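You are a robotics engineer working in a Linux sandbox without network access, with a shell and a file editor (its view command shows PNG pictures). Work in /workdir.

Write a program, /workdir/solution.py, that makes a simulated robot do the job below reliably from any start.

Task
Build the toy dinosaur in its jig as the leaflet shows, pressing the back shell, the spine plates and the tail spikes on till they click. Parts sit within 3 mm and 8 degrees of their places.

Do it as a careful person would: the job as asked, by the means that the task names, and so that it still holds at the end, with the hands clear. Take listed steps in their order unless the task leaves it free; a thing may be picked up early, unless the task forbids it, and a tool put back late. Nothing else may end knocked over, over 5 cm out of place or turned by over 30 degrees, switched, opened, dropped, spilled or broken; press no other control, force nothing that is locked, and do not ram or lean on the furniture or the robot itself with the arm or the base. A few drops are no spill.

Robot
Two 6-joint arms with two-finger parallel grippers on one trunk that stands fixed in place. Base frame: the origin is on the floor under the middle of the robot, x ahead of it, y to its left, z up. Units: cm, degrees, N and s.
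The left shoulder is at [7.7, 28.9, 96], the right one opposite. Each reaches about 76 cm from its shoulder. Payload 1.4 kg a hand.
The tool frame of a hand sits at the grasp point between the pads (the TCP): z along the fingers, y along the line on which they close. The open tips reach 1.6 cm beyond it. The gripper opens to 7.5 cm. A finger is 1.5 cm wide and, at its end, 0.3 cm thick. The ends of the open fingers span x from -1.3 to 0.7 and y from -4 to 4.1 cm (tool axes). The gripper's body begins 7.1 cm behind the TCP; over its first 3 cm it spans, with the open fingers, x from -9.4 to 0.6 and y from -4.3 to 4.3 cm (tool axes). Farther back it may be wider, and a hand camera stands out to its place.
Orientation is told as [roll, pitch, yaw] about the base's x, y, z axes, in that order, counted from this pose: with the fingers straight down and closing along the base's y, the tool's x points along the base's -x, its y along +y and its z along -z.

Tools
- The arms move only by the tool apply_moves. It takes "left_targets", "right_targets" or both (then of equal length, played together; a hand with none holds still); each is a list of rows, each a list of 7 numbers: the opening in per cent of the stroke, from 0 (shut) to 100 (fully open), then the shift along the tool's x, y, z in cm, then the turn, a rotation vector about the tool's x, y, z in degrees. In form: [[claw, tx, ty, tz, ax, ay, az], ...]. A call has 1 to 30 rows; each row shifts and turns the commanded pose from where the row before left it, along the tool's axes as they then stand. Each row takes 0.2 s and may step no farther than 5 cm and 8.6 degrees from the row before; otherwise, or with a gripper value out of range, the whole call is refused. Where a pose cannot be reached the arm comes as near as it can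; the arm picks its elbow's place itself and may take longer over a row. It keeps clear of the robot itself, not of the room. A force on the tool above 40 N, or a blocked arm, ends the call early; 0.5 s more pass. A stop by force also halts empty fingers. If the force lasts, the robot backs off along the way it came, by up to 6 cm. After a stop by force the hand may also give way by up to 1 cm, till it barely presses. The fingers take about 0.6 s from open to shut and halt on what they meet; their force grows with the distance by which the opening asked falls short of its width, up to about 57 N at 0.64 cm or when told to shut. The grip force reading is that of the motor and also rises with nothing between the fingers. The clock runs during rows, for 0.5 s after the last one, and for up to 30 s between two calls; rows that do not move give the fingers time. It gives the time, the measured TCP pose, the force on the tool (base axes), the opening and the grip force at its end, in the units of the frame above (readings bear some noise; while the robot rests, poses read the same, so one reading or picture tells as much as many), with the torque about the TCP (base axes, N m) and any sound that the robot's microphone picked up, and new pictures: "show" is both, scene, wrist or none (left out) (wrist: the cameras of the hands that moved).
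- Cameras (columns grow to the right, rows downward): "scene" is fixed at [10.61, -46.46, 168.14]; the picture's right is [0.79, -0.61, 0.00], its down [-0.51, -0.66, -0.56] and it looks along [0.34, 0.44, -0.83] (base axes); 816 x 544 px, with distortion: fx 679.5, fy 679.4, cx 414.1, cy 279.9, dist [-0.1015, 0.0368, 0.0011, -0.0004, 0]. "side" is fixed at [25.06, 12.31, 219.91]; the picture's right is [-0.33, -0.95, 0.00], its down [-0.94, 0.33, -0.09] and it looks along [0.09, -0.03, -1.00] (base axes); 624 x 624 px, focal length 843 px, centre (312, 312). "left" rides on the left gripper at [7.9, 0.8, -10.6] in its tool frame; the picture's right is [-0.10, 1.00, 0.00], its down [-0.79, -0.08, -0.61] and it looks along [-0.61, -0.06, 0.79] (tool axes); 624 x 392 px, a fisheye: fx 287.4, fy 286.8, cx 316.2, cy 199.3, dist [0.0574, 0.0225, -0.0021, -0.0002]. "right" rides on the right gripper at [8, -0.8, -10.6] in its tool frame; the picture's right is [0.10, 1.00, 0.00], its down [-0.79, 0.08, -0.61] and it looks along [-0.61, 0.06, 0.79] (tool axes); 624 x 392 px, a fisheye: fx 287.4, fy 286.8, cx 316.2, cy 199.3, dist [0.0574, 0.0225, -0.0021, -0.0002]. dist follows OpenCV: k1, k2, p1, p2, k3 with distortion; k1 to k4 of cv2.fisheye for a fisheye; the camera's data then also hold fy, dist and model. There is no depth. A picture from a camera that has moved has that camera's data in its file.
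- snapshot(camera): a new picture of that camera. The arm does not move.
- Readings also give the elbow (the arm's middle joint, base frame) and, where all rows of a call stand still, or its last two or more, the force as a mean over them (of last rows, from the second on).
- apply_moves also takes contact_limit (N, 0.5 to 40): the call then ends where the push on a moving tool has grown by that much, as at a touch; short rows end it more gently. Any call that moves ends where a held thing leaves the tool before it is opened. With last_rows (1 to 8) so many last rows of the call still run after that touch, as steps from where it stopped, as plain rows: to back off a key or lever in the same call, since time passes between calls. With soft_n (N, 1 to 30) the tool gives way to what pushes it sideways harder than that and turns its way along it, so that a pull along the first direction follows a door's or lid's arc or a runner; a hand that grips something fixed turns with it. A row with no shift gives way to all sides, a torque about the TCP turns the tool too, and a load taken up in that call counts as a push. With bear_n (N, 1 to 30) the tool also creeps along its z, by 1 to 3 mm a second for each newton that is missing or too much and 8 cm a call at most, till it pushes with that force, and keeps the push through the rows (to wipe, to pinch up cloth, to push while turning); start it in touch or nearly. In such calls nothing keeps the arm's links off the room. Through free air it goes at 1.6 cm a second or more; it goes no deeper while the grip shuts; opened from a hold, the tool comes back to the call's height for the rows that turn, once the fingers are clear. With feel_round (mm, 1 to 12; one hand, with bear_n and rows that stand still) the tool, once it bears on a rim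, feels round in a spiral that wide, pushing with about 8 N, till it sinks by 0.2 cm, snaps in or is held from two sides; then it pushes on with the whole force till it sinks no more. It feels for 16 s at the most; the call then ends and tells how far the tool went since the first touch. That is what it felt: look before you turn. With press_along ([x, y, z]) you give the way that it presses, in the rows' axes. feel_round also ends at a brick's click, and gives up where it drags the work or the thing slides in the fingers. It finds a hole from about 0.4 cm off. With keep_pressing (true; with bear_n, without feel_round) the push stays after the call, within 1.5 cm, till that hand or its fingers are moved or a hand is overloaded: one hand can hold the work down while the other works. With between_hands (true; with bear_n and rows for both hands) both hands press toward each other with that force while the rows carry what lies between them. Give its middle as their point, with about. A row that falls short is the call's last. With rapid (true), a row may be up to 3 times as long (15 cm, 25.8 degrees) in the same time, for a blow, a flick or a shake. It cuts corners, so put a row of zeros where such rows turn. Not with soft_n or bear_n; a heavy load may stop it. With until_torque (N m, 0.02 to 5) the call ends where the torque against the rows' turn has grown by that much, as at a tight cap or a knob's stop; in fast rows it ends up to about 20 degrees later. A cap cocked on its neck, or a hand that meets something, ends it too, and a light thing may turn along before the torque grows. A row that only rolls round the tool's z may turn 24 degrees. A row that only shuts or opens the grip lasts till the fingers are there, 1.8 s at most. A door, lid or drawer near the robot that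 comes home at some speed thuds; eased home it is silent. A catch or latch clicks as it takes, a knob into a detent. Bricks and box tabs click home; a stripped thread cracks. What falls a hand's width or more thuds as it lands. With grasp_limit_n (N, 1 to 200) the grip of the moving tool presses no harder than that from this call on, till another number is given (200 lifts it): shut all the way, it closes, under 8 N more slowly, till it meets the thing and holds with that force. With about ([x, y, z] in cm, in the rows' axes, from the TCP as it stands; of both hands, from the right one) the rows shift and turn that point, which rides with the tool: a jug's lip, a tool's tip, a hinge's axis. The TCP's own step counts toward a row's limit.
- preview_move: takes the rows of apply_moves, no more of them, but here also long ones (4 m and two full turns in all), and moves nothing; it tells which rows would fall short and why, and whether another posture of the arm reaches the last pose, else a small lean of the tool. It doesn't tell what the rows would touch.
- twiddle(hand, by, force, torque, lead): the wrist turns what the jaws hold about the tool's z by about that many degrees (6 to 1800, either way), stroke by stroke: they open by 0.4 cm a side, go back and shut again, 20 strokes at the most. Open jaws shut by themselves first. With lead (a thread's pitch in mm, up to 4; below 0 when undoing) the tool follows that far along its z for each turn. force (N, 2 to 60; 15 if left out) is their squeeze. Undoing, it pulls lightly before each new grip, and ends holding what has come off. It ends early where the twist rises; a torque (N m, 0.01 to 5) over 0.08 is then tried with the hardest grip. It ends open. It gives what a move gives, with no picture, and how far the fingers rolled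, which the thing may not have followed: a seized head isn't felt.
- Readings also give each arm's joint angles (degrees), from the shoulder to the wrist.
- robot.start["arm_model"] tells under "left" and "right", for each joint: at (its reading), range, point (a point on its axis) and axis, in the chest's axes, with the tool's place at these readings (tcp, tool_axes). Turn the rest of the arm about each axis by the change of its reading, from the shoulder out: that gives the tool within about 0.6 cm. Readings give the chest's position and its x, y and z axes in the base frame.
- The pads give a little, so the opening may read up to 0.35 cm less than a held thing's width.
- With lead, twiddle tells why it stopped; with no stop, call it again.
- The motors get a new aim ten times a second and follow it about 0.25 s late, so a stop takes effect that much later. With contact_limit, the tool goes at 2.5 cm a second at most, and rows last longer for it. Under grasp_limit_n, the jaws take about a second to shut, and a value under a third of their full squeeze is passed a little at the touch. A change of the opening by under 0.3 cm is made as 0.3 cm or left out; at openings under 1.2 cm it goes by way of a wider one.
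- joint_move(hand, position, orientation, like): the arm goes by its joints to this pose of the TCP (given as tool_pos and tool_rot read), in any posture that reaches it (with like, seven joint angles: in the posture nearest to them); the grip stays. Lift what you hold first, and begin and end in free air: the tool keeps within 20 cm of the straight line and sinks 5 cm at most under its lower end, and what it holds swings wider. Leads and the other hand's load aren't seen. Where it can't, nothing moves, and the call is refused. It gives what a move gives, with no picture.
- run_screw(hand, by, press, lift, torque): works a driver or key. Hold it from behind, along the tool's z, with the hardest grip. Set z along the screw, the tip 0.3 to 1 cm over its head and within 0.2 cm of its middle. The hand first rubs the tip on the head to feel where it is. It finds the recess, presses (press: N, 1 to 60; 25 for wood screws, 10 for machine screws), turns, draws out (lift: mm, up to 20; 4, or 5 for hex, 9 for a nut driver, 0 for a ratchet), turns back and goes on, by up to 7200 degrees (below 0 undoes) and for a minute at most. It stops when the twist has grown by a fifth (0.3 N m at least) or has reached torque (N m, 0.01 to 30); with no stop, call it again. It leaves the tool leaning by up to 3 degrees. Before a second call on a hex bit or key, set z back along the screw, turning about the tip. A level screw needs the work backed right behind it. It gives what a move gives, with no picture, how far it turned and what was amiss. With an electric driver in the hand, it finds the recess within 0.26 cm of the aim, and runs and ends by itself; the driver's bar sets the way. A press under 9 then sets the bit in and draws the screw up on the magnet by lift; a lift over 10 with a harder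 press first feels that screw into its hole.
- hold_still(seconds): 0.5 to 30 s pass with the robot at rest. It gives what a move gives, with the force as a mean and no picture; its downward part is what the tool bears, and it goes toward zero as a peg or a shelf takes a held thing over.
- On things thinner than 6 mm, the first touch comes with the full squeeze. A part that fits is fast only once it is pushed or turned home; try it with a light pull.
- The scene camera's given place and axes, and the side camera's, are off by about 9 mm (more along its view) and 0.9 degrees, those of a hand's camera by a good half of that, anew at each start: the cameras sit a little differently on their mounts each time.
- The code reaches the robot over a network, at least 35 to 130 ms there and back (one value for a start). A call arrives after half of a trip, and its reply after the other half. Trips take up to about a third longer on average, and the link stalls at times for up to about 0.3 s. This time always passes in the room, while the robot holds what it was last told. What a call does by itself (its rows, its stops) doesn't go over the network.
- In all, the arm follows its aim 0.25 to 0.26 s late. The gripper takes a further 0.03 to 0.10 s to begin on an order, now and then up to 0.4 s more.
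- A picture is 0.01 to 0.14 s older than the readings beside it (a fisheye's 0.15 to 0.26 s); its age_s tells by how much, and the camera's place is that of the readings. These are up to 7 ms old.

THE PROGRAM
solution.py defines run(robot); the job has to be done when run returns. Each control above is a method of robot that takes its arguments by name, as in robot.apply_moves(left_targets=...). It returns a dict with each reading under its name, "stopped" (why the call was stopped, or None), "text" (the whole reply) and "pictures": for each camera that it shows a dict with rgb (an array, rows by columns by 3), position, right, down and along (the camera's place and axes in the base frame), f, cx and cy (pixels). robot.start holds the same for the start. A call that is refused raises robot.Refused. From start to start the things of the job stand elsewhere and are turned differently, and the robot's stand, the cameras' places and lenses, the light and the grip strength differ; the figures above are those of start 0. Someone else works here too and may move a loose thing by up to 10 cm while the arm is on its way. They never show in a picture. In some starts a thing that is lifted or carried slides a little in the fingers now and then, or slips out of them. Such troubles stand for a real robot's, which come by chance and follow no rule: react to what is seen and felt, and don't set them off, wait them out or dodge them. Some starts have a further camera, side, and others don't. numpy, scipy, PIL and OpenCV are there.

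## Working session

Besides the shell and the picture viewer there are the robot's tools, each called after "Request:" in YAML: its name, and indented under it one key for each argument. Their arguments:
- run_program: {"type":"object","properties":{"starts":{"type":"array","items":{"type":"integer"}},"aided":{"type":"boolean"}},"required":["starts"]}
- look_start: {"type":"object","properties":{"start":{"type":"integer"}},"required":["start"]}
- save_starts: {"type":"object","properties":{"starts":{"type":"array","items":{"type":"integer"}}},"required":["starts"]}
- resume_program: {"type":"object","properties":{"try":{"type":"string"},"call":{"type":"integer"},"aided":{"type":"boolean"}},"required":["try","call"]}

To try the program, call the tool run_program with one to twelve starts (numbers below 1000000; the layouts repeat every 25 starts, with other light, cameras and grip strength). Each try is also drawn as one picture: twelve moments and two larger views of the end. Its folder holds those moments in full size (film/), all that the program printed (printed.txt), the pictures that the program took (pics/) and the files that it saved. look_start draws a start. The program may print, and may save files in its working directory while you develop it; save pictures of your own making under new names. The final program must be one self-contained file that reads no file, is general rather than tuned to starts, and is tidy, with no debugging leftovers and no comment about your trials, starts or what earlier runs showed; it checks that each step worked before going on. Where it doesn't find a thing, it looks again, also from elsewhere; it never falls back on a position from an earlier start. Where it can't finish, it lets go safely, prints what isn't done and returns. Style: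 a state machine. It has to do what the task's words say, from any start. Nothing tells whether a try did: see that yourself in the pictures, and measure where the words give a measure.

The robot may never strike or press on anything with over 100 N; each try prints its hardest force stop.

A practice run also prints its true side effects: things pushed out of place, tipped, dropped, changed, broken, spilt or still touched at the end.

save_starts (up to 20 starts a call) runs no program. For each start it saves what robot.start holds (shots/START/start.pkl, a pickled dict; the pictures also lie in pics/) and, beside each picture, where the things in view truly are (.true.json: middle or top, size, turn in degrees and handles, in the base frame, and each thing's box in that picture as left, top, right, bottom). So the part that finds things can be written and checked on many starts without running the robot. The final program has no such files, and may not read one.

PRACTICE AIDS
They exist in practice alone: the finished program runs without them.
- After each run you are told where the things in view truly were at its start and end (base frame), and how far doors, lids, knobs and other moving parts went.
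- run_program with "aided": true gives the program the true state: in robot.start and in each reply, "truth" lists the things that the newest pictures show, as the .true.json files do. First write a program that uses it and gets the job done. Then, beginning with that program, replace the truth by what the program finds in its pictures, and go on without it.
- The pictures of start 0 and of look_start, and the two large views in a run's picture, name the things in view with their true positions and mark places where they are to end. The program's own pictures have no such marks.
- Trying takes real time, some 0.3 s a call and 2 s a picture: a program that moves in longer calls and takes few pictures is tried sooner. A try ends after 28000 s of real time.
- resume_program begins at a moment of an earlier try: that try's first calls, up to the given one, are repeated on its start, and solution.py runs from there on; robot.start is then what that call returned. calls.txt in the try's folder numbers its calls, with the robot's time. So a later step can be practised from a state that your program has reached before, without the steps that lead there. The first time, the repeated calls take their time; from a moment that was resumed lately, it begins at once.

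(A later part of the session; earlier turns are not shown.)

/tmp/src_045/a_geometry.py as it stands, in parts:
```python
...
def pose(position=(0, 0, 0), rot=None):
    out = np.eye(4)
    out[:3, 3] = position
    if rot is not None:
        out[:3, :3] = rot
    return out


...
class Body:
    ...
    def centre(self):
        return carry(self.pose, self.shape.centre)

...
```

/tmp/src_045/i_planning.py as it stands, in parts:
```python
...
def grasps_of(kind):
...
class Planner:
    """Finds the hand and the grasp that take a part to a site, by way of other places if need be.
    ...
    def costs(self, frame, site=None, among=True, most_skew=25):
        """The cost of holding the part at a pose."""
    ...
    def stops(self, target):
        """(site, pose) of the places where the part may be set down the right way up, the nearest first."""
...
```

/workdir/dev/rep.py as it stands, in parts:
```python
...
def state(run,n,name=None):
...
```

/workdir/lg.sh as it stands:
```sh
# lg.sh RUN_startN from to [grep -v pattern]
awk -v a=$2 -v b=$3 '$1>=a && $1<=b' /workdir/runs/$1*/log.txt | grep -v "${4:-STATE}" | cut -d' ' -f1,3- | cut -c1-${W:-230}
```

```bash
cd /workdir && cat src/j_skills.py
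```

```text
# ---------------------------------------------------------------- skills

# Where the tries at a site begin, ahead and across of where it is seen.
FEELERS = np.array([(-0.04, 0), (-0.15, 0), (-0.06, 0), (-0.1, 0.12), (-0.1, -0.12), (-0.3, 0), (0.1, 0),
                    (-0.1, 0.22), (-0.1, -0.22)])
LIGHT_PUSH = 2.5
PRESSES = np.array([7, 13, 17, 20, 23, 26, 29, 32])
STALL = 0.35  # how far the command may run on without a tool that is not held up


class Mishap(Exception):
    """Something did not go as planned."""


class Upset(Mishap):
    """A part has moved, through no fault of the plan."""


class Stuck(Mishap):
    """A part can't be placed the way it is held."""


class Hand:
    """The things that one arm does with parts, each checked by eye or by feel."""

    def __init__(self, arm, scene):
        self.arm, self.scene = arm, scene
        self.grip_width = self.glimpse = None
        self.lead = np.zeros(3)
        self.trace = []  # dev

    def check(self, arrived):
        arm, part = self.arm, self.arm.held
        if part is not None and arm.width < min(0.5 * self.grip_width, self.grip_width - 0.15):
            arm.held = None
            self.scene.forget(part)
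            raise Upset(f"the {part.name} slipped out")
        if not arrived:
            raise Mishap(arm.reply["stopped"] or "the arm found no way")

    def travel(self, angles):
        route = find_route(self.arm, angles, self.scene)
        self.check(route is not None and self.arm.go(route[1:]))

    def approach(self, goal):
        angles, miss = self.arm.calibration.solve(goal)
        if miss > 0.3 or room_from_robot(self.arm, angles[None])[0] < 0:
            raise Stuck("the place is out of reach")
        self.travel(angles)

    def slide(self, goal, stride=1.2):
        """Goes straight to a pose in short steps, each of which corrects the last."""
        start, self.lead = self.arm.pose, np.zeros(3)
        count = int(length(twist_between(start, goal)[:3]) / stride) + 1
        for k in range(count):
            self.check(self.arm.step(blend(start, goal, (k + 1) / count)))

    def settle(self, goal, across, upward=0.15, point=(0, 0, 0), tries=6):
        """Steps to the goal till a point of the tool lies this near to where it should."""
        for _ in range(tries):
            miss = twist_between(self.arm.pose, goal, point)
            if length(miss[:2]) < across and abs(miss[2]) < upward and length(miss[3:]) < 1:
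                return
            self.check(self.arm.step(goal))

    def creep(self, shift, fix, point):
        """Takes a small step down, and notes how far the command has run on without the tool."""
        arm, before = self.arm, self.arm.pose
        self.check(arm.creep(np.r_[shift, 0, 0, 0], fix, point))
        moved = twist_between(before, arm.pose, point)[:3]
        self.lead += shift + fix[:3] - moved * [1, 1, 2]
        self.lead[2] = min(self.lead[2], 0)
        if self.lead[2] == 0:
            arm.sag = arm.command - arm.angles - arm.drag * JOINT_FRICTION

    def lower(self, goal, across, point=np.zeros(3), way=Z):
        """Creeps down till a point of the tool is level with its goal. Returns whether nothing stopped it."""
        for _ in range(25):
            miss = twist_between(self.arm.pose, goal, point)
            height = -miss[:3] @ way
            self.trace.append('%.0f,%.0f,%.0f' % tuple(-100 * miss[:3]))  # dev
            if height < 0.04:
                return True
            if -self.lead[2] > STALL * (1.3 if height < 0.35 else 3) or length(self.lead[:2]) > 1.1:
                break
            fix = np.r_[miss[:3] + height * way, 0, 0, miss[5]]
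            drop = 0.03 if height < 0.3 and length(fix[:3]) > across else np.clip(0.5 * height, 0.07, 0.5)
            self.creep(-drop * way, 0.6 * fix, point)
        return False

    def touch_down(self, point, depth, leeway=np.inf):
        """Creeps straight down till the tool rests on something, has sunk this far, or is led this far aside."""
        start, moved = self.arm.pose, np.zeros(3)
        while -self.lead[2] < STALL and -moved[2] < depth and length(moved[:2]) < leeway:
            self.creep(-Z * (0.12 if -moved[2] < 0.3 else 0.2), np.zeros(6), point)
            moved = twist_between(start, self.arm.pose, point)[:3]

    def bear_down(self, force, point, depth=1.0):
        """Follows a light push down till the tool sinks no more, or has sunk this far."""
        start = self.arm.pose
        for _ in range(5):
            before = self.arm.pose
            self.check(self.arm.push(force, point))
            if twist_between(before, self.arm.pose, point)[2] > -0.06 or -twist_between(start, self.arm.pose, point)[2] > depth:
                return

    def rubbing_axes(self, point):
        """The level directions in which the wrist can drag a point of the tool: forward only, and to both sides."""
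        across = unit(self.arm.pose[:3, 1] * [1, 1, 0])
        ahead = np.cross(across, Z)
        return np.array([ahead * np.copysign(1, self.arm.jacobian(point)[2] @ self.arm.swinging(ahead, point)), across])

    def feel(self, point):
        """Rubs a point of the tool forward over a rim, swaying from side to side, till it drops."""
        arm, start, axes = self.arm, self.arm.pose, self.rubbing_axes(point)
        moved, lag = np.zeros(3), 0.12
        for k in range(1, 9):
            goal = np.array([0.055 * k, 0.11 * (-1) ** k]) @ axes
            way = unit((goal - moved) * [1, 1, 0])
            self.check(arm.push(LIGHT_PUSH, point, arm.swinging(goal - moved + lag * way, point)))
            moved = twist_between(start, arm.pose, point)[:3]
            self.trace.append('f%.0f,%.0f,%.0f(%.0f)' % (*(100 * axes @ moved), 100 * moved[2], 100 * lag))  # dev
            if moved[2] < -0.22:
                break
            lag = np.clip(lag + 0.6 * (goal - moved) @ way, 0, 0.6)

    def rise(self, height):
        self.slide(shifted(self.arm.pose, way_up(self.arm.pose) * height), 1.5)

    def look(self, *parts):
        view = self.scene.look(self.arm, *parts)
        if view.quality < 0.25:
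            raise Mishap("the camera can't make out where it is")
        return view

    def study(self, part, least_quality=0.4):
        """Looks at a part, and seeks it anew if it fits badly, unless it is fast, half hidden or was sought here before."""
        view = self.look(part)
        plain = share_in_sight(part, view.eye, self.scene.bodies(part) + view.blockers) > 0.2
        plain &= part.site is None or unit(view.eye - part.centre)[2] > 0.25 and part.contour > 40
        if any(length(part.centre - spot) < 0.4 for spot in self.scene.doubted):
            plain &= self.scene.is_gone(view, part)
        if part.root is part and part.quality < least_quality and plain:
            self.scene.doubted.append(part.centre)
            self.scene.forget(part)
            Search(self.scene, [view]).run()
            raise Mishap(f"the {part.name} is not where it should be")
        return view

    def fit_load(self, views, grasp, spread, reaches, sway=4):
        """The held part's pose in the tool's frame as the views show it, and how well they bear it out."""
        arm, tool = self.arm, self.arm.pose
        part = Part(arm.held.name, tool @ grasp)
        part.prior = (part.pose, stiffness([spread, 0.04, spread], [1, sway, 1], tool[:3, :3]))
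        bodies = self.scene.bodies(arm.held) + gripper(tool, arm.width)
        quality = support(fit([(view, part) for view in views], [part], bodies, reaches, 200))
        return inverse(tool) @ part.pose, quality

    def load_has_slid(self, view):
        """Whether the hand's own camera sees the held part elsewhere than before. It can't tell just where."""
        glimpse, quality = self.fit_load([view], self.glimpse, 0.2, (12, 6, 3))
        slip = twist_between(self.glimpse, glimpse, self.arm.held.shape.centre)
        note('  held %.2f' % quality, show(slip), 'w', self.arm.width)  # dev
        return length(slip[:3]) > 0.1 or length(slip[3:]) > 4 or quality < 0.25

    def examine_load(self):
        """Has the other hand look from the side at how the part sits in the fingers."""
        arm, other, centre = self.arm, self.arm.partner, self.arm.held.shape.centre
        routes = (find_route(other, posture, self.scene) for posture in side_viewpoints(other, self.scene)[:8])
        route = next((route for route in routes if route is not None), None)
        if route is None:
            note('  NO SIDE VIEW')  # dev
            return
        self.check(other.go(route[1:]))
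        views = [self.scene.look(other), self.scene.look(arm)]
        views[1].trust = 0.1 if arm.held.name in ("spike", *PLATES) else 1
        self.check(other.go(route[-2::-1]))
        down = -way_up(arm.pose) @ arm.pose[:3, :3]
        starts = [twisted(arm.grasp, np.r_[drop * down, turn * Y], carry(arm.grasp, centre))
                  for drop in (0, 0.45, 0.9) for turn in (0, -12, 12)]
        fits = [self.fit_load(views, start, 0.5, (12, 6, 3), 5) for start in starts]
        grasp = max(fits, key=lambda pair: pair[1] - 0.006 * length(twist_between(arm.grasp, pair[0])[3:]))[0]
        slip, sway = twist_between(arm.grasp, grasp, centre), 5
        if arm.held.name in PLATES and length(slip[3:]) < 8:  # a plate's outline does not tell so slight a turn
            grasp, sway = shifted(arm.grasp, slip[:3]), 1
        grasp, quality = self.fit_load(views, grasp, 0.5, (4, 3), sway)
        slip = twist_between(arm.grasp, grasp, ENTRIES[arm.held.name].key)
        note('  EXAMINE', len(views), '%.2f' % quality, show(slip), np.round([q for _, q in fits], 2))  # dev
        slid = length(slip[:3]) > 0.12 or length(slip[3:]) > 4
        if quality > 0.35:
            arm.grasp = blend(arm.grasp, grasp, 1 if slid else 0.4)
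        views[1].trust = 1
        self.glimpse = self.fit_load(views[1:], arm.grasp, 0.2, (6, 3))[0]
        if quality > 0.35 and (length(slip[:3]) > 0.3 or length(slip[3:]) > 6):
            raise Upset(f"the {arm.held.name} has slid in the fingers")

    @property
    def hold(self):
        """The grasp that the hand really has."""
        return Grasp(inverse(self.arm.grasp), self.grip_width + 0.1, rough=self.glimpse is None)

    def shut(self, part, grasp):
        """Shuts the fingers, in two stages on a thin part. If the robot starts back, the part comes along."""
        arm, before = self.arm, inverse(self.arm.pose) @ part.pose
        if grasp.width < 1:
            self.check(arm.grip(grasp.width + 0.15))
        calm = arm.grip(0, grasp_limit_n=12 if grasp.rough else 200)
        if not calm and arm.reply[arm.side + "_grasp_force"] > 5 and arm.width > 0.15:
            part.move_to(arm.pose @ before)
            arm.held, arm.grasp, self.grip_width, self.glimpse = part, before, arm.width, None
        self.check(calm)

    def surround(self, part, grasp):
        """Gets the open fingers round a part. A rough grasp follows it where it shifts, but not where it turns."""
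        def above(height):
            tool = part.pose @ grasp.frame
            if grasp.rough:
                tool = shifted(planned, twist_between(planned, tool, FINGERTIP * Z)[:3])
            return shifted(tool, way_up(tool) * height)

        def check_room():
            change = twist_between(planned, above(0))
            if length(change[:3]) > 0.8 or length(change[3:]) > 5:
                planner = Planner(self.scene, [arm], part, [Grasp(inverse(part.pose) @ above(0), grasp.width)])
                if np.isinf(planner.costs(part.pose, part.site, most_skew=90)).all():
                    raise Upset(f"the {part.name} lies otherwise than it seemed")

        arm, planned, hover = self.arm, part.pose @ grasp.frame, hover_height(part, part.pose, grasp, part.site)
        near = max(sunk_depth(part, part.pose, planned), 0.8) + 0.5
        arm.grip(self.opening_for(part, grasp, planned))
        self.approach(above(hover))
        if self.scene.review(self.study(part), part):
            raise Upset("something has been moved")
        check_room()
        self.slide(above(near), 2.0)
        self.settle(above(near), 0.2, 0.3)
        self.trace = []  # dev
        self.lower(above(0.5), 0.3, way=way_up(arm.pose))
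        self.study(part, 0.2)
        check_room()
        if not self.lower(above(0), 0.08, way=way_up(arm.pose)) and length(twist_between(above(0), arm.pose)[:3]) > 0.35:
            raise Mishap(f"the fingers don't get round the {part.name}")
        note('  lower', *self.trace)  # dev
        note('  at grasp', show(twist_between(above(0), arm.pose)))  # dev
        if self.lead[2] < -STALL / 2:
            self.relax()

    def grab(self, part, grasp):
        """Grips a part, and notes how it sits in the fingers."""
        arm = self.arm
        self.surround(part, grasp)
        self.shut(part, grasp)
        note('  width', arm.width, 'of', grasp.width, 'force', arm.reply[arm.side + '_grasp_force'])  # dev
        if not max(0.15, grasp.width - (2.0 if grasp.rough else 0.6)) < arm.width < grasp.width + 0.5:
            self.scene.forget(part)
            raise Mishap(f"the fingers missed the {part.name}")
        view = self.scene.look(arm, part)
        part.move_to(part.pose)
        arm.held, arm.grasp, self.grip_width = part, inverse(arm.pose) @ part.pose, arm.width
        self.glimpse = None if grasp.rough else self.fit_load([view], arm.grasp, 0.2, (6, 3))[0]
        note('  grasp', show(twist_between(inverse(grasp.frame), arm.grasp, part.shape.centre)), '' if grasp.rough else 'glimpse ' + show(twist_between(arm.grasp, self.glimpse, part.shape.centre)))  # dev

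    def take(self, part, grasp):
        """Picks a part up."""
        site, hover = part.site, hover_height(part, part.pose, grasp, part.site)
        self.grab(part, grasp)
        if not self.draw_out(site):
            self.let_go(part.pose, site)
            raise Mishap(f"the {part.name} is jammed")
        self.rise(hover - 1.5)

    def draw_out(self, site):
        """Lifts the held part a little. If what it sat on comes along, puts both back and returns False."""
        start, part, entry = self.arm.pose, self.arm.held, ENTRIES[self.arm.held.name]
        engaged = site is not None and length(carry(part.pose, entry.key) - carry(site.pose, entry.key)) < entry.gates[0] - 0.1
        self.rise(1.5)
        if not engaged or site.host is None:
            return True
        host = site.host.part.root
        if not self.scene.has_moved(host, self.look(host), self.arm.pose @ inverse(start)):
            return True
        note('  CAME ALONG')  # dev
        self.slide(start, 0.5)
        return False

    def relax(self):
        """Stops pushing, and stays where it is."""
        self.arm.drag = np.zeros(6)
        self.check(self.arm.go([self.arm.angles], 0))

    def opening_for(self, part, grasp, tool):
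        """How wide to open round a part: wider than it takes, where it sits in a site and there is room."""
        others, lifts = self.scene.bodies(part, self.scene.bench[1]), way_up(tool) * np.arange(4)[:, None, None]
        for opening in np.minimum(grasp.opening + np.array([0.8, 0.4]), STROKE) if part.site is not None else ():
            points, needs = hand_points(self.arm, opening)
            tips = points[:, 2] > -3
            if room(carry(tool, points[tips]) + lifts, needs[tips], others, 0.5).min() > 0.3:
                return opening
        return grasp.opening

    def withdraw(self, part, grasp, frame):
        """Opens the fingers round a part, and takes them up and away."""
        self.arm.grip(self.opening_for(part, grasp, self.arm.pose))
        self.relax()
        self.rise(0.6)
        self.rise(hover_height(part, frame, grasp, part.site) - 0.6)

    def let_go(self, frame, site=None, home=False):
        part, grasp, self.arm.held = self.arm.held, self.hold, None
        part.move_to(frame if site is None else site.pose, site, home)
        self.withdraw(part, grasp, frame)

    def set_down(self, frame):
        """Puts the held part on the mat. The grip is light at the last, so that the part settles before it is free."""
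        def above(height):
            return shifted(frame, Z * height) @ inverse(arm.grasp)

        arm, part, rough = self.arm, self.arm.held, self.hold.rough
        self.approach(above(hover_height(part, frame, self.hold, None)))
        view = self.scene.look(arm)
        if self.scene.review(view, part):
            raise Upset("something has been moved")
        if not rough and self.load_has_slid(view):
            self.examine_load()
        self.slide(above(1.0), 1.5)
        self.lower(above(0), 0.3)
        self.check(arm.grip(0, grasp_limit_n=2))
        self.touch_down(np.zeros(3), 0.35 if part.name == "spike" else 0.15)
        note('  down', show(twist_between(above(0), arm.pose)))  # dev
        self.let_go(frame)
        part.lies_flat = True
        if rough or mismatch(part.name, frame, self.scene.nearest_rest(part))[1] > 5:
            self.scene.forget(part)
        else:
            self.study(part)

    def enter(self, site, twin, count):
        """One more try at lowering the held part into a site. Returns whether it went in."""
        def above(height, aside=0.0):
            return shifted(seat() @ pose((aside, 0, height)), shift) @ twin @ inverse(arm.grasp)

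        def seat():
            return levelled(site.pose) if site.snaps and site.kind != "back" else site.pose

        def off_seat():
            return twist_between(seat() @ twin, arm.pose @ arm.grasp, entry.key)

        arm, entry, shift = self.arm, ENTRIES[self.arm.held.name], np.zeros(3)
        hosts, small = [] if site.host is None else [site.host.part], arm.held.name in ("spike", *PLATES)
        offset = FEELERS[count] if small and not site.rolls else (FEELERS[count] - FEELERS[0]) * 0.7
        rubs = not site.rolls and (small or count > 1)  # a large part tends to drag the belly along
        doubtful = count % 3 == (0 if arm.held.name == "spike" else 2)
        self.approach(above(hover_height(arm.held, site.pose @ twin, self.hold, site), entry.aside))
        view = self.look(*hosts)
        if any(abs(host.roll) > 10 for host in hosts):
            raise Stuck(f"the {hosts[0].name} has rolled")
        if doubtful or self.hold.rough or self.load_has_slid(view):
            self.examine_load()
        key = carry(arm.grasp, entry.key)
        shift = offset @ self.rubbing_axes(key)
        self.slide(above(entry.gates[0] + 1.3, entry.aside), 1.5)
        self.settle(above(entry.gates[0] + 1.0), 0.15, 0.3, key)
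        self.lower(above(entry.gates[0] + 0.4), 0.3, key)
        self.look(*hosts)
        self.trace = []  # dev
        if all(self.lower(above(gate), 0.05, key) for gate in entry.gates):
            self.touch_down(key, entry.gates[-1], 0.25 if site.rolls else np.inf)
        self.trace = self.trace[-2:] + ['>', show(off_seat()), '%.0f' % (100 * self.lead[2])]  # dev
        if off_seat()[2] > (entry.inside + 0.1 if site.rolls else entry.gates[0] + 0.3):
            note('  enter', *self.trace, 'HIGH')  # dev
            self.relax()
            return False
        if off_seat()[2] > 0.2:
            self.bear_down(LIGHT_PUSH, key, off_seat()[2] + 0.35)
        self.trace.append('b%.0f' % (100 * off_seat()[2]))  # dev
        for _ in entry.gates:
            if rubs and off_seat()[2] > entry.inside - 0.05:
                self.feel(key)
                self.bear_down(LIGHT_PUSH, key, off_seat()[2] + 0.35)
        self.trace.append('b%.0f' % (100 * off_seat()[2]))  # dev
        if not site.rolls and 0.2 < off_seat()[2] < entry.gates[-1] - 0.1:
            self.bear_down(2 * LIGHT_PUSH, key, off_seat()[2] + 0.35)
        note('  enter', *self.trace, show(off_seat()), arm.reply[arm.side + '_wrist_force'][2])  # dev
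        self.relax()
        self.look(*hosts)
        note('  seat', show(off_seat()), 'axes', self.rubbing_axes(key)[0].round(1))  # dev
        return -0.3 < off_seat()[2] < entry.inside and length(off_seat()[:2]) < entry.leeway

    def insert(self, site, twin):
        """Lowers the held part into a site, presses it home if the grasp allows that, and lets go."""
        arm, part = self.arm, self.arm.held
        arm.sounds.clear()
        presses = 2 * (site.kind == part.name != "back" and site.snaps)
        for count in range(len(FEELERS)):
            inside = self.enter(site, twin, count)
            if inside and presses:
                presses, inside = presses - 1, self.press(carry(arm.grasp, ENTRIES[part.name].key))
                self.relax()
            if inside or arm.snapped or not self.draw_out(site):
                break
        else:
            raise Stuck(f"the {part.name} does not go in")
        self.let_go(site.pose @ twin, site, site.kind == part.name and (arm.snapped or not site.snaps))
        self.study(part)

    def press(self, point):
        """Presses down harder and harder till something snaps home, and eases off.

        Returns False if the part can't be in its seat: it slid off, or it bore a push that must have snapped it.
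        """
        arm, resting, start, before = self.arm, self.arm.command, self.arm.angles, self.arm.pose
        commands = resting + np.outer(PRESSES, arm.pushing(-Z, point))
        force, slid = 0, False
        for force, command in zip(PRESSES[room_from_robot(arm, commands) > -0.3], commands):
            if not arm.follow([command] * 2):
                force = 0
                break
            slid = length(twist_between(before, arm.pose, point)[:3]) > 0.7 + 0.04 * force
            if arm.snapped or slid:
                break
        note('  press', force, show(twist_between(before, arm.pose, point)), arm.reply[arm.side + '_wrist_force'], arm.sounds)  # dev
        for share in (0.65, 0.35, 0.12, 0) if force else ():
            self.check(arm.follow([resting + arm.angles - start + arm.pushing(-Z * force * share, point)]))
        return arm.snapped or not slid and force < 23

    def press_in(self, part, grasp):
        """Grips a part that sits loose in its site, and presses it home."""
        arm, site = self.arm, part.site
        arm.sounds.clear()
        self.grab(part, grasp)
        key = carry(arm.grasp, ENTRIES[part.name].key)
        self.bear_down(LIGHT_PUSH, key, 0.3)
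        self.press(key)
        self.relax()
        self.let_go(part.pose, site, arm.snapped)
        self.study(part)

    def shove(self, part, grasp, shift):
        """Pushes a lying part along the ground with the shut fingers."""
        self.surround(part, grasp)
        self.slide(shifted(self.arm.pose, shift), 0.6)
        self.rise(hover_height(part, part.pose, grasp, None))
        part.pose = shifted(part.pose, shift)
        self.scene.forget(part)

    def straighten(self, part, grasp, share):
        """Rolls the head or the tail back in its place, by a share of the way to upright."""
        arm = self.arm
        self.surround(part, grasp)
        note('  roll %.0f' % part.roll)  # dev
        if part.roll:
            self.check(arm.grip(0, grasp_limit_n=10))
            start, frame, roll = arm.pose, part.pose, share * part.roll
            for angle in np.linspace(0, -roll, int(abs(roll) / 6) + 2)[1:]:
                part.pose = rolled(frame, angle)
                self.check(arm.step(part.pose @ inverse(frame) @ start, gain=0))
        self.withdraw(part, grasp, part.pose)
        self.study(part)

    def press_on(self, part, poke):
        """Presses the back shell home with the tips of the shut fingers."""
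        def above(height):
            return shifted(part.pose @ poke.frame, Z * height)

        arm = self.arm
        arm.grip(0, grasp_limit_n=200)
        arm.sounds.clear()
        self.approach(above(HOVER))
        self.study(part)
        self.slide(above(1.2))
        point = carry(inverse(poke.frame), Z * part.shape.bounds[1, 2])
        self.lower(above(0.4), 0.1, point)
        self.touch_down(point, 0.8)
        self.bear_down(LIGHT_PUSH, point, 0.3)
        self.press(point)
        part.site.done = arm.snapped
        self.relax()
        self.rise(HOVER)
        self.study(part)
```

```bash
cd /workdir && W=200 bash lg.sh 045_start92 2100 2330 | cut -c1-200 | tail -50; cat dev/t_nm.py; cat dev/t_en.py
```

```text
2182 PLAN tail spike right cost 11.4 from [  7.5 -51.   -0.2] to tail spike [0. 0. 0.]  [[0.0, -1.0, 0.0], [0.87, 0.0, -0.5], [-1.11, 0.0, 1.56]]
2185  look#2185 0.86 [-1.4 1.4 -1.2|0.1 0.3 -0.2] | spike 0.58 [0.5 -0.1 0.0|-0.2 0.0 -5.9]
2193  look#2193 0.72 [-3.5 0.1 -0.8|0.0 0.5 -0.6] | spike 0.50 [-9.5 0.3 0.0|0.5 -0.0 11.6]
2193   lower -13,11,120 31,-2,116 5,-12,31 3,-16,24 1,-12,13 12,-10,10 -16,-8,-46 55,-10,-4
2193   at grasp [5.5 -1.0 -0.4|-0.5 0.8 -12.3]
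2194   width 1.06 of 1.2 force 51.2
2195  look#2195 0.82 [-1.4 1.7 0.7|0.3 0.1 -0.0] | spike 0.50 [3.2 -4.0 0.2|-0.5 -0.0 -8.4]
2195   grasp [-4.1 -0.1 2.3|-2.5 -0.2 -3.1] glimpse [-0.1 0.0 -0.5|-0.0 -3.5 -0.1]
2202  look#2202 0.80 [0.7 0.4 0.3|0.0 -0.2 0.2] | tail 0.48 [0.3 -0.6 0.0|-0.4 -3.1 -0.5] | belly 0.73 [-0.3 1.7 -0.0|0.3 -0.6 0.9]
2204  look#2204 0.82 [-0.1 -1.2 -0.4|0.1 -0.1 -0.1]
2205  look#2205 0.82 [-0.1 -0.1 -0.1|0.0 0.0 0.0]
2206   EXAMINE 2 0.68 [1.6 -0.2 -3.3|0.2 -2.0 0.4] [0.67 0.68 0.66 0.67 0.65 0.54 0.2  0.23 0.17]
2206 MISHAP the spike has slid in the fingers 
2212 REPLAN cost 50.5 to None [-9.8  0.7  0.6]
2214  look#2214 0.60 [0.6 -0.1 1.7|0.1 -0.1 0.0]
2214   held 0.68 [-0.1 0.1 0.5|0.6 1.1 1.1] w 1.04
2228   down [0.3 -0.3 -0.5|-0.4 -0.1 -0.1]
2235  look#2235 0.61 [2.3 -1.7 -0.1|0.1 -0.0 -0.3] | spike 0.73 [4.8 -4.0 -0.1|0.6 -0.6 -2.8]
2235 PLAN tail spike left cost 50.0 from [-10.   -0.4   0.6] to None [-10.7   0.9   0.6]  [[0.0, 1.0, 0.0], [1.0, 0.0, 0.0], [-1.28, 0.0, 0.82]]
2239  look#2239 0.77 [-0.1 -0.0 0.5|0.0 0.0 -0.1] | spike 0.73 [-0.3 -0.2 -0.0|0.0 -0.0 -0.3]
2247  look#2247 0.72 [-0.2 -0.2 -0.1|-0.0 0.1 0.0] | spike 0.65 [0.1 -0.3 0.0|-0.1 0.0 0.6]
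2250   lower -4,-1,79 12,-18,75 -7,2,20 -12,-2,8 -3,-8,3 -7,-5,51 -8,-4,31 1,6,16 -0,6,1
2250   at grasp [-0.0 0.6 0.1|0.7 -0.3 -0.1]
2251   width 1.06 of 1.2 force 51.5
2252  look#2252 0.70 [-0.2 -0.1 0.0|0.0 0.1 0.0] | spike 0.58 [-0.1 0.1 -0.0|0.2 -0.1 -0.2]
2252   grasp [-0.5 -0.1 -0.7|-0.0 -0.5 0.4] glimpse [-0.1 -0.0 0.2|-0.1 3.1 0.2]
2258  look#2258 0.55 [-0.0 0.1 -0.4|0.0 0.0 0.0]
2258   held 0.66 [0.0 0.0 0.1|-0.1 -3.0 -0.4] w 1.06
2268   down [-0.5 0.6 -0.4|-0.3 0.3 0.2]
2274  look#2274 0.63 [-0.5 0.2 -0.6|0.1 0.1 -0.0] | spike 0.70 [-1.4 1.0 -0.0|-0.0 -0.0 0.2]
2274 PLAN tail spike left cost 50.0 from [-10.6   0.1   0.6] to None [-9.8 -3.3  0.6]  [[0.0, 1.0, 0.0], [1.0, 0.0, 0.0], [-1.28, 0.0, 0.82]]
2277  look#2277 0.63 [-0.2 0.6 -0.2|0.1 0.1 0.1] | spike 0.76 [0.0 -0.1 -0.0|0.0 0.0 -0.3]
2284  look#2284 0.52 [-0.2 -0.1 0.2|0.0 0.1 -0.0] | spike 0.53 [-0.3 0.2 -0.0|0.2 0.1 -0.7]
2287   lower 2,17,82 26,-12,72 7,-9,40 -21,-2,4 -21,-4,56 -31,5,24 -12,-5,13 -6,11,-1
2287   at grasp [-0.6 1.1 -0.1|-0.0 -0.2 -0.0]
2288   width 1.06 of 1.2 force 51.0
2289  look#2289 0.54 [-0.2 0.0 -0.1|-0.0 0.1 -0.0] | spike 0.55 [-0.2 0.0 0.0|-0.1 -0.1 0.7]
2289   grasp [-1.2 0.1 -0.2|0.2 -0.2 -0.8] glimpse [-0.6 -0.1 0.9|-0.1 0.9 0.0]
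2294  look#2294 0.75 [0.2 0.1 0.2|0.1 -0.1 -0.0]
2294   held 0.71 [0.0 -0.0 -0.1|-0.1 0.8 0.0] w 1.06
2304   down [-0.8 0.6 0.0|0.1 0.2 0.3]
2310  look#2310 0.74 [-0.3 0.0 0.0|-0.0 0.1 0.0] | spike 0.74 [-1.5 0.1 -0.0|0.0 -0.0 -0.5]
2310 PLAN tail spike left cost 50.0 from [-10.7  -4.    0.6] to None [-10.7   0.9   0.6]  [[0.0, 1.0, 0.0], [1.0, 0.0, 0.0], [-1.28, 0.0, 0.82]]
2313  look#2313 0.74 [-0.0 -0.1 0.1|-0.0 0.0 -0.0] | spike 0.70 [0.2 0.1 -0.0|0.0 -0.0 -0.5]
2320  look#2320 0.70 [-0.1 0.1 -0.0|-0.0 0.1 0.0] | spike 0.63 [-0.1 -0.3 -0.0|-0.1 0.1 1.4]
2323   lower 10,8,103 -10,14,44 -18,14,16 -3,-5,15 8,-13,4 -3,-4,-2 -2,-0,48 -10,8,25 3,-3,26 -8,8,-1
2323   at grasp [-0.8 0.8 -0.1|-0.3 0.0 -0.1]
2324   width 1.06 of 1.2 force 50.7
2325  look#2325 0.70 [-0.1 -0.1 0.3|0.0 0.1 -0.0] | spike 0.51 [0.1 -0.4 -0.0|0.2 -0.1 0.2]
2325   grasp [-0.1 -0.2 0.2|0.6 0.4 0.0] glimpse [-0.1 -0.0 0.3|-0.1 2.7 0.4]
from rep import *
for a in sys.argv[1:]:
    run,n,*nm=a.split(':'); b=state(run,int(n),*nm); sc=b.scene; sc.flops=[]; t=time.time()
    held=[a for a in b.arms if a.held]
    if held: b.mishap=None; b.replan(); m=b.move
    else: m=next_move(sc,b.arms,[p for p in sc.parts if p.name==b.target.kind and not p.fixed],b.target)
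    t0=m.part.pose@m.grasp.frame; t1=(m.pose if m.site is None else m.site.pose@m.pose)@m.grasp.frame
    print(a,'%.0fs'%(time.time()-t),m.arm.side,'cost %.1f'%m.cost,m.site and m.site.name,'part z',m.pose[:3,2].round(2),m.pose[:3,3].round(1),'rough',m.grasp.rough,m.grasp.frame[:3,1:].T.round(2).tolist(),'tool z,y',t0[:3,2].round(2),t0[2,1].round(2),'->',t1[:3,2].round(2),t1[2,1].round(2),flush=True)
from rep import *
for a in sys.argv[1:]:
    run,n=a.split(':'); b=state(run,int(n),'choose'); sc=b.scene
    tail=[p for p in sc.parts if p.name=='tail'][0]; print(a,'tail',show(twist_between(tail.site.ideal,tail.pose)),'flops',len(sc.flops))
    sp=[p for p in sc.parts if p.name=='spike' and not p.fixed][0]; pl=Planner(sc,b.arms,sp,grasps_of('spike'))
    for s in sc.steps[6]:
        if s.done: print(' done',s.pose[:3,3].round(1)); continue
        e=pl.ends(s); print(' ',s.pose[:3,3].round(1),s.pose[:3,2].round(2),'feasible',np.isfinite(e).sum((0,2)),'min',e.min((0,2)).round(1))
        if np.isfinite(e).sum()<3:
          for frame in pl.poses_in(s):
            tools=frame@np.array([g.frame for g in pl.grasps]); lean=np.degrees(np.arccos(-tools[:,2,2].clip(-1,1))); skew=np.degrees(np.arcsin(np.abs(tools[:,2,1])-1e-9))
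            for arm in b.arms:
                q,miss=arm.calibration.solve(tools); aw=reach(arm,tools,sc)[1]; bodies=sc.bodies(sp)+[Body(sp.shape,frame)]
                for k in np.nonzero((lean<70)&(skew<30)&(miss<0.3))[0]:
                    t=pl.tightness(arm,tools[k],pl.grasps[k],bodies)
                    if np.isfinite(t): print('    ',arm.side[0],'yaw %.0f lean %.0f skew %.0f'%(heading(frame[:3,0]),lean[k],skew[k]),q[k].round(0),'aw %.1f tight %.1f'%(aw[k],t))
```

```bash
cd /workdir && cat src/g_scene.py
```

```text
# ---------------------------------------------------------------- the scene

ROUND_ABOUT = np.array([0 * X, -X, Y, X, -Y])
ROLLS = (0, -15, 15, -32, 32, -55, 55, -85, 85, -130, 130, 180)


def neutral_balance(rgb):
    """The colour cast of a picture, judged by its nearly grey parts."""
    rgb = rgb[::3, ::3].reshape(-1, 3).astype(float)
    colours, cast = chroma(rgb[(rgb.mean(1) > 90) & (rgb.mean(1) < 235)]), np.zeros(2)
    for radius in (0.2, 0.12, 0.07, 0.05):
        near = np.linalg.norm(colours - cast, axis=1) < radius
        if near.sum() > 50:
            cast = np.median(colours[near], 0)
    return cast


def rough_jig_position(pictures, bench):
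    """Where the jig's origin lies in the base frame, roughly, by the colours of mat and jig."""
    cell, height = 0.5, 72.8
    ground = flat(np.mgrid[0:90:cell, -95:95:cell].reshape(2, -1).T, height)
    patch = flat(np.mgrid[-22:22:cell, -54:46:cell].reshape(2, -1).T, 0)
    painted = first_hit(bench, 500 * Z, unit(patch - 500 * Z))[1].reshape(88, 200)
    score = 0
    for picture in pictures:
        view = View(picture, camera_pose(picture), neutral_balance(picture["rgb"]))
        pixels = view.project(ground).reshape(180, 380, 2)
        colours = view.sample(pixels)
        seen = view.contains(pixels) & (colours.mean(2) > 70)
        for paint, weight in ((MAT, 1), (BLUE, 3)):
            match = ((paint_match(colours, paint) - 0.3) * seen).astype(np.float32)
            score += weight * cv2.matchTemplate(match, (painted == paint) - np.float32(0.3), cv2.TM_CCORR)
    x, y = np.unravel_index(np.argmax(score), score.shape)
    return np.array([x * cell + 22, y * cell - 95 + 54, height])


def leaflet_pose(views):
    """The pose that puts the leaflet's dark picture, seen from above, where the views show it."""
    def on_page(*rows):
        spots = np.vstack([np.linspace(*row) for row in rows])
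        return np.c_[0.5 * spots[:, 1], -spots[:, 0], 0.866 * spots[:, 1]]

    dark = on_page(((1.5, 2.8), (18.7, 2.8), 8), ((1.5, 7.5), (18.7, 7.5), 8), ((-16.8, 5.9), (-4.5, 2.6), 5),
                   ((1.4, 4), (1.4, 6.5), 3), ((18.8, 4), (18.8, 6.5), 3))
    light = on_page(((1.5, 1.8), (18.7, 1.8), 8), ((1.5, 8.5), (18.7, 8.5), 8), ((-16.8, 4.4), (-6, 1.8), 5),
                    ((0.4, 4), (0.4, 6.5), 3), ((19.8, 4), (19.8, 6.5), 3))
    shades = [np.where(v.open_pixels, np.log(v.image.mean(2) + 10), np.nan).astype(np.float32) for v in views]
    best = np.array([22.0, 0, 0])
    for span in ((9, 14, 12), (1, 1.2, 2)):
        tries = best + np.array(list(itertools.product(*map(np.linspace, -np.array(span), span, (25, 31, 11)))))
        frames = np.array([pose((x, y, TABLE_Z), rotation(Z * yaw)) for x, y, yaw in tries])
        score = 0
        for view, shade in zip(views, shades):
            a, b = (cv2.remap(shade, view.project(carry(frames, points)).astype(np.float32), None,
                              cv2.INTER_NEAREST, borderValue=np.nan) for points in (light, dark))
            score += np.nansum(np.clip(a - b, -0.5, 0.5), axis=1)
        best = tries[np.argmax(score)]
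    return frames[np.argmax(score)] if score.max() > 12 else None


class Scene:
    """What is known of the table and the things on it."""

    def __init__(self):
        self.bench = make_bench()
        self.leaflet = Body(make_leaflet((4.5, 6, 0)), pose((20, -2, TABLE_Z)), "leaflet")
        self.fixtures = [self.leaflet, WALL, TRAY]
        self.parts, self.last_seen, self.doubted = [], [], []
        self.flops = []  # (arm, pose of its tool) where something has gone wrong
        self.steps = make_steps()
        self.sites = [*itertools.chain(*self.steps), *make_rack_slots()]

    def bodies(self, *without):
        return [*self.bench, *self.fixtures, *(part for part in self.parts if part not in without)]

    def missing(self):
        return [kind for kind, count in COUNTS.items() if sum(part.name == kind for part in self.parts) < count]

    def overlaps(self, part):
        skin = carry(part.pose, part.shape.skin)
        return any(other.shape.clearance(carry(inverse(other.pose), skin), 0).min() < -0.35
                   for other in self.bodies(part) if other is not self.bench[1])

    def ground(self, points):
        """The height of the table or the bench under each point."""
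        eye = 2000 * Z
        rays = unit(np.atleast_2d(points) - eye)
        return np.maximum(eye[2] + rays[:, 2] * first_hit(self.bench, eye, rays)[0], TABLE_Z).round(1)

    def resting(self, part, downs=None):
        """The nearest poses in which a part lies flat, one for each level under it."""
        down = max((part.pose[:3, :3] @ unit(d) for d in downs or RESTS[part.name]), key=lambda d: -d[2])
        frame = twisted(part.pose, np.r_[0, 0, 0, turn_onto(down, -Z)], part.centre)
        skin, bottom = carry(frame, part.shape.skin), carry(frame, part.shape.corners)[:, 2].min()
        return [shifted(frame, Z * (h - bottom)) for h in np.unique(self.ground(skin[skin[:, 2] < bottom + 0.5]))]

    def nearest_rest(self, part, downs=None):
        return min(self.resting(part, downs), key=lambda frame: length(twist_between(frame, part.pose, part.pivot)[:3]))

    def seems_flat(self, part):
        """Whether a loose part is near a flat pose; it has to be nearer where it might lean on a step."""
        rest = self.nearest_rest(part)
        skin, twist = carry(rest, part.shape.skin), twist_between(part.pose, rest, part.pivot)
        steps = np.ptp(self.ground(skin[skin[:, 2] < skin[:, 2].min() + 1.2])) > 0
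        return abs(twist[2]) < 0.3 and length(twist[3:]) < (3.5 if steps else 9)

    def measure(self, part, views, reaches=(8, 4), most=150):
        """Fits a loose part to the views. Returns how well they bear that out."""
        pairs, bodies, rests = [(v, part) for v in views if v.faces(part)], self.bodies(), self.resting(part)
        part.prior = (blend(rests[0], rests[-1], 0.5), stiffness([1, 1, 0.5 if len(rests) > 1 else 0.2], [5, 5, 15]))
        outlines = fit(pairs, [part], bodies, reaches, most)
        part.lies_flat = self.seems_flat(part)
        if part.lies_flat:
            part.prior = (self.nearest_rest(part), stiffness([1, 1, 0.015], [0.4, 0.4, 15]))
            outlines = fit(pairs, [part], bodies, (5, 3), most)
        return support(outlines)

    def locate(self, view, bodies):
        """Fits the view to the bench. Returns how well the picture bears that out."""
        pairs, start = [(view, body) for body in self.bench], view.pose
        spread = np.sqrt(np.diag(np.linalg.inv(view.prior[1])))
        if spread.max() < 0.5:
            quality = support(fit(pairs, [view], bodies, (8, 4)))
            if quality > 0.45:
                return quality
        lost = spread[:3].max() > 1.2
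        for shift in ROUND_ABOUT if lost else ROUND_ABOUT[:1]:
            view.pose = shifted(start, 3 * shift)
            pan_onto(view, self.bench, bodies, 20 if shift.any() else 50)
            quality = (least_support if lost else support)(fit(pairs, [view], bodies, (20, 10, 5, 4)))
            if quality > 0.45:
                break
        return quality

    def expectation(self, part, view):
        """The prior of a part's pose. Its height and tilt follow from what it rests on; a low view can't tell its range."""
        if part.site is not None:
            seat = part.site.pose if part.name in ("spike", *PLATES) else rolled(part.site.ideal, part.roll)
            shifts, turns = PLAY[part.name]
            return seat, stiffness(shifts + 0.003 * abs(part.roll) * Z, turns + 0.03 * abs(part.roll) * X)
        if part.lies_flat:
            sight = unit(part.centre - view.eye)
            spread = [0.4 * sight[2] ** 2 + 0.01, 0.4, 0.015]
            return self.nearest_rest(part), stiffness(spread, [0.4, 0.4, 5], rotation(Z * heading(sight)))
        return part.pose, stiffness([0.3, 0.3, 0.08], 3)

    def track(self, part, view, bodies):
        """Fits a known part, with all that is fast on it, to a view. It may have slid in its place, or rolled."""
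        starts, fits, reaches = [part.pose], [], (10, 5)
        part.lies_flat = part.site is None and (part.lies_flat or self.seems_flat(part))
        if part.name == "spike" and part.lies_flat:
            rests = [self.nearest_rest(part, [down]) for down in RESTS[part.name]]
            starts += [rest @ pose(Y * roll) for rest in rests for roll in (0, -0.6, 0.6)]
        if part.site is not None:
            starts, reaches = [shifted(self.expectation(part, view)[0], Y * slide) for slide in (0, -0.2, 0.2)], (6, 4)
            if part.name in ("head", "tail"):
                starts += [rolled(part.site.ideal, angle) for angle in ROLLS if angle != part.roll]
        pairs, favoured = [(view, other) for other in self.parts if other.root is part], 1 if part.site is None else 3
        for k, part.pose in enumerate(starts):
            far = abs(part.roll) > 40
            if k < favoured or part.site is None or max(found[0] for found in fits) < (0.5 if far else 0.85):
                part.prior = self.expectation(part, view)
                outlines = fit(pairs, [part], bodies, reaches)
                quality, contour = support(outlines), sum(len(outline) * outline.spacing for outline in outlines)
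                bias = (0.08 if part.site is None else 0.03 + 4 / (contour + 10)) if k < favoured else -0.12 * far
                fits.append((quality + bias, quality, contour, part.pose, part.prior))
        _, part.quality, part.contour, part.pose, part.prior = max(fits, key=lambda found: found[0])

    def refine(self, view, parts, bodies):
        """Fits these parts, those that they sit on, and the view itself."""
        hosts = [part.site.host.part for part in parts if part.root is part and part.site and part.site.host]
        before = {part.root: part.root.pose for part in (*hosts, *parts)}
        for part in before:
            self.track(part, view, bodies)
            if part.quality < 0.35:
                part.pose = before[part]
        seen = [part for part in before if part.quality >= 0.35]
        if seen:
            pairs = [(view, body) for body in self.bench + [part for part in self.parts if part.root in seen]]
            view.quality = support(fit(pairs, [view, *seen], bodies, (4, 3)))
        return before  # dev

    def has_moved(self, part, view, motion):
        """Whether a part, with all that is fast on it, fits a view better if it has moved like this."""
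        before, pairs = part.pose, [(view, other) for other in self.parts if other.root is part]
        part.pose = motion @ before
        part.prior = (part.pose, stiffness([0.4, 0.4, 0.25], 6))
        quality = support(fit(pairs, [part], self.bodies(), (12, 6, 4)))
        note('  lifted? %.2f %.2f' % (part.quality, quality), show(twist_between(before, part.pose, part.pivot)))  # dev
        moved = quality > part.quality + 0.05 and part.centre[2] > carry(before, part.shape.centre)[2] + 0.4
        part.pose = before
        return moved

    def look(self, arm, *parts):
        """Takes a picture, and corrects by it the poses of the hand and of these parts."""
        view, bodies = arm.view(), self.bodies() + gripper(arm.partner.pose, arm.partner.width)
        view.quality = self.locate(view, bodies)
        self.before = {part: part.pose for part in self.parts}  # dev
        self.refine(view, parts, bodies)
        prior = arm.pose  # dev
        if view.quality > 0.45:
            arm.calibration.learn(view.pose @ inverse(arm.mount), view.covariance)
        view.pose = arm.pose @ arm.mount
        belief(self, arm)  # dev
        note(' look#%d %.2f' % (pictures(), view.quality), show(twist_between(prior, arm.pose)), *('| %s %.2f %s' % (p.name, p.quality, show(twist_between(f, p.pose, p.pivot))) for p, f in self.before.items() if p in parts and p.root is p or p.root is p and p is not arm.held and np.abs(p.pose - f).max() > 1e-6))  # dev
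        return view

    def forget(self, part):
        self.last_seen.append(part.centre * [1, 1, 0])
        part.move_to(part.pose)
        self.parts.remove(part)

    def is_gone(self, view, part):
        """Whether a view plainly shows that a part is not where it was."""
        pixels = np.argwhere(cv2.erode(view.covered_by([part]), np.ones((3, 3))) & view.open_pixels)[:, ::-1]
        if len(pixels) < 60 or unit(view.eye - part.centre)[2] < 0.35:
            return False
        pixels = pixels[::len(pixels) // 200 + 1]
        free = first_hit([part, *self.bodies(part), *view.screens], view.eye, view.rays(pixels))[2] == 0
        colours = view.sample(pixels[None])[0, free]
        return free.mean() > 0.7 and np.maximum(paint_match(colours, part.paint), burnt(colours)).mean() < 0.2

    def review(self, view, *without):
        """Forgets the loose parts that have been moved. Returns whether there were any."""
        gone = [part for part in self.parts
                if part not in without and not part.fixed and view.faces(part, 35) and self.is_gone(view, part)]
        for part in gone:
            note('GONE', part.name, part.centre)  # dev
            self.forget(part)
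        return bool(gone)

    def balance_colours(self, arm, view):
        """Sets a camera's colour balance by the mat in one of its pictures."""
        points = flat(np.mgrid[-16:15:1.5, -46:38:1.5].reshape(2, -1).T)
        pixels = view.project(points)
        seen = view.contains(pixels) & (first_hit(self.bench + view.blockers, view.eye, unit(points - view.eye))[1] == MAT)
        arm.balance = arm.balance + np.median(chroma(view.sample(pixels[None, seen])[0]), 0) - MAT_CHROMA
```

```bash
cd /workdir/dev && cat > t_92.py <<'EOF'
from rep import *
run,n=sys.argv[1].split(':'); b=state(run,int(n),'choose'); sc=b.scene; print('flops',len(sc.flops))
sp=[p for p in sc.parts if p.name=='spike' and not p.fixed]
print([p.centre.round(1) for p in sp])
pl=Planner(sc,b.arms,sp[0],grasps_of('spike'))
for s in sc.steps[6]:
    if s.done: continue
    print('site',s.pose[:3,3].round(1),s.pose[:3,2].round(3), s is b.target)
    ends=pl.ends(s); e=ends.min(0)
    tilt=np.array([np.degrees(np.arctan2(g.frame[0,2],-g.frame[2,2])) for g in pl.grasps])
    for a in range(2): print(' end',a,[(int(tilt[k]),int(np.sign(pl.grasps[k].frame[1,1])),round(e[a,k],1)) for k in np.nonzero(np.isfinite(e[a]))[0]])
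st=pl.stops(b.target); print(len(st))
c=np.min([pl.costs(f,s) for s,f in st[:60]],axis=0)
for a in range(2): print(' stop',a,[(int(tilt[k]),int(np.sign(pl.grasps[k].frame[1,1])),round(c[a,k],1)) for k in np.nonzero(np.isfinite(c[a]))[0]])
f=st[0][1]; print(f.round(2))
EOF
python3 t_92.py 045_start92:2235
```

```text
flops 0
[array([-10. ,  -0.4,   0.6]), array([ 19.7, -35.4,  -0.2])]
site [ -0.7 -15.2   5.6] [-0.052  0.     0.999] True
 end 0 [(-45, 1, np.float64(15.0)), (-52, 1, np.float64(16.1)), (52, 1, np.float64(9.3)), (45, 1, np.float64(8.3)), (37, 1, np.float64(7.4)), (30, 1, np.float64(5.1)), (22, 1, np.float64(7.3)), (-22, -1, np.float64(7.3)), (-29, -1, np.float64(5.1)), (-37, -1, np.float64(7.4)), (-45, -1, np.float64(8.3)), (-52, -1, np.float64(9.3)), (52, -1, np.float64(16.1)), (45, -1, np.float64(15.0))]
 end 1 [(0, 1, np.float64(4.0)), (-7, 1, np.float64(4.1)), (-14, 1, np.float64(4.6)), (-22, 1, np.float64(5.0)), (-29, 1, np.float64(6.2)), (-37, 1, np.float64(7.4)), (-45, 1, np.float64(7.5)), (-52, 1, np.float64(7.6)), (52, 1, np.float64(7.3)), (45, 1, np.float64(7.2)), (37, 1, np.float64(7.5)), (30, 1, np.float64(5.7)), (22, 1, np.float64(3.1)), (14, 1, np.float64(1.0)), (7, 1, np.float64(0.7)), (0, -1, np.float64(4.0)), (-7, -1, np.float64(0.7)), (-14, -1, np.float64(1.0)), (-22, -1, np.float64(3.1)), (-29, -1, np.float64(5.7)), (-37, -1, np.float64(7.5)), (-45, -1, np.float64(7.2)), (-52, -1, np.float64(7.3)), (52, -1, np.float64(7.6)), (45, -1, np.float64(7.5)), (37, -1, np.float64(7.4)), (30, -1, np.float64(6.2)), (22, -1, np.float64(5.0)), (14, -1, np.float64(4.6)), (7, -1, np.float64(4.1))]
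site [ -0.7 -17.6   5.6] [-0.052  0.     0.999] False
 end 0 [(52, 1, np.float64(9.3)), (45, 1, np.float64(8.4)), (37, 1, np.float64(7.9)), (30, 1, np.float64(7.3)), (-29, -1, np.float64(7.3)), (-37, -1, np.float64(7.9)), (-45, -1, np.float64(8.4)), (-52, -1, np.float64(9.3))]
 end 1 [(0, 1, np.float64(3.3)), (-7, 1, np.float64(4.9)), (-14, 1, np.float64(5.1)), (-22, 1, np.float64(5.3)), (-29, 1, np.float64(5.9)), (-37, 1, np.float64(6.8)), (-45, 1, np.float64(7.0)), (-52, 1, np.float64(7.5)), (52, 1, np.float64(7.4)), (45, 1, np.float64(7.3)), (37, 1, np.float64(6.9)), (30, 1, np.float64(5.3)), (22, 1, np.float64(2.8)), (14, 1, np.float64(1.0)), (7, 1, np.float64(0.6)), (0, -1, np.float64(3.3)), (-7, -1, np.float64(0.6)), (-14, -1, np.float64(1.0)), (-22, -1, np.float64(2.8)), (-29, -1, np.float64(5.3)), (-37, -1, np.float64(6.9)), (-45, -1, np.float64(7.3)), (-52, -1, np.float64(7.4)), (52, -1, np.float64(7.5)), (45, -1, np.float64(7.0)), (37, -1, np.float64(6.8)), (30, -1, np.float64(5.9)), (22, -1, np.float64(5.3)), (14, -1, np.float64(5.1)), (7, -1, np.float64(4.9))]
756
 stop 0 [(120, 1, np.float64(2.3)), (112, 1, np.float64(1.4)), (105, 1, np.float64(0.7)), (97, 1, np.float64(0.2)), (90, 1, np.float64(0.0)), (82, 1, np.float64(0.4)), (75, 1, np.float64(1.0)), (67, 1, np.float64(1.9)), (59, 1, np.float64(2.8)), (120, -1, np.float64(2.3)), (112, -1, np.float64(1.4)), (105, -1, np.float64(0.7)), (97, -1, np.float64(0.2)), (90, -1, np.float64(0.0)), (82, -1, np.float64(0.4)), (75, -1, np.float64(1.0)), (67, -1, np.float64(1.9)), (59, -1, np.float64(2.8))]
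 stop 1 [(120, 1, np.float64(2.3)), (112, 1, np.float64(1.4)), (105, 1, np.float64(0.7)), (97, 1, np.float64(0.2)), (90, 1, np.float64(0.0)), (82, 1, np.float64(0.4)), (75, 1, np.float64(1.0)), (67, 1, np.float64(1.9)), (59, 1, np.float64(2.8)), (120, -1, np.float64(2.3)), (112, -1, np.float64(1.4)), (105, -1, np.float64(0.7)), (97, -1, np.float64(0.2)), (90, -1, np.float64(0.0)), (82, -1, np.float64(0.4)), (75, -1, np.float64(1.0)), (67, -1, np.float64(1.9)), (59, -1, np.float64(2.8))]
[[ -0.03   0.     1.   -11.47]
 [  0.     1.     0.   -12.  ]
 [ -1.     0.    -0.03   0.63]
 [  0.     0.     0.     1.  ]]
```

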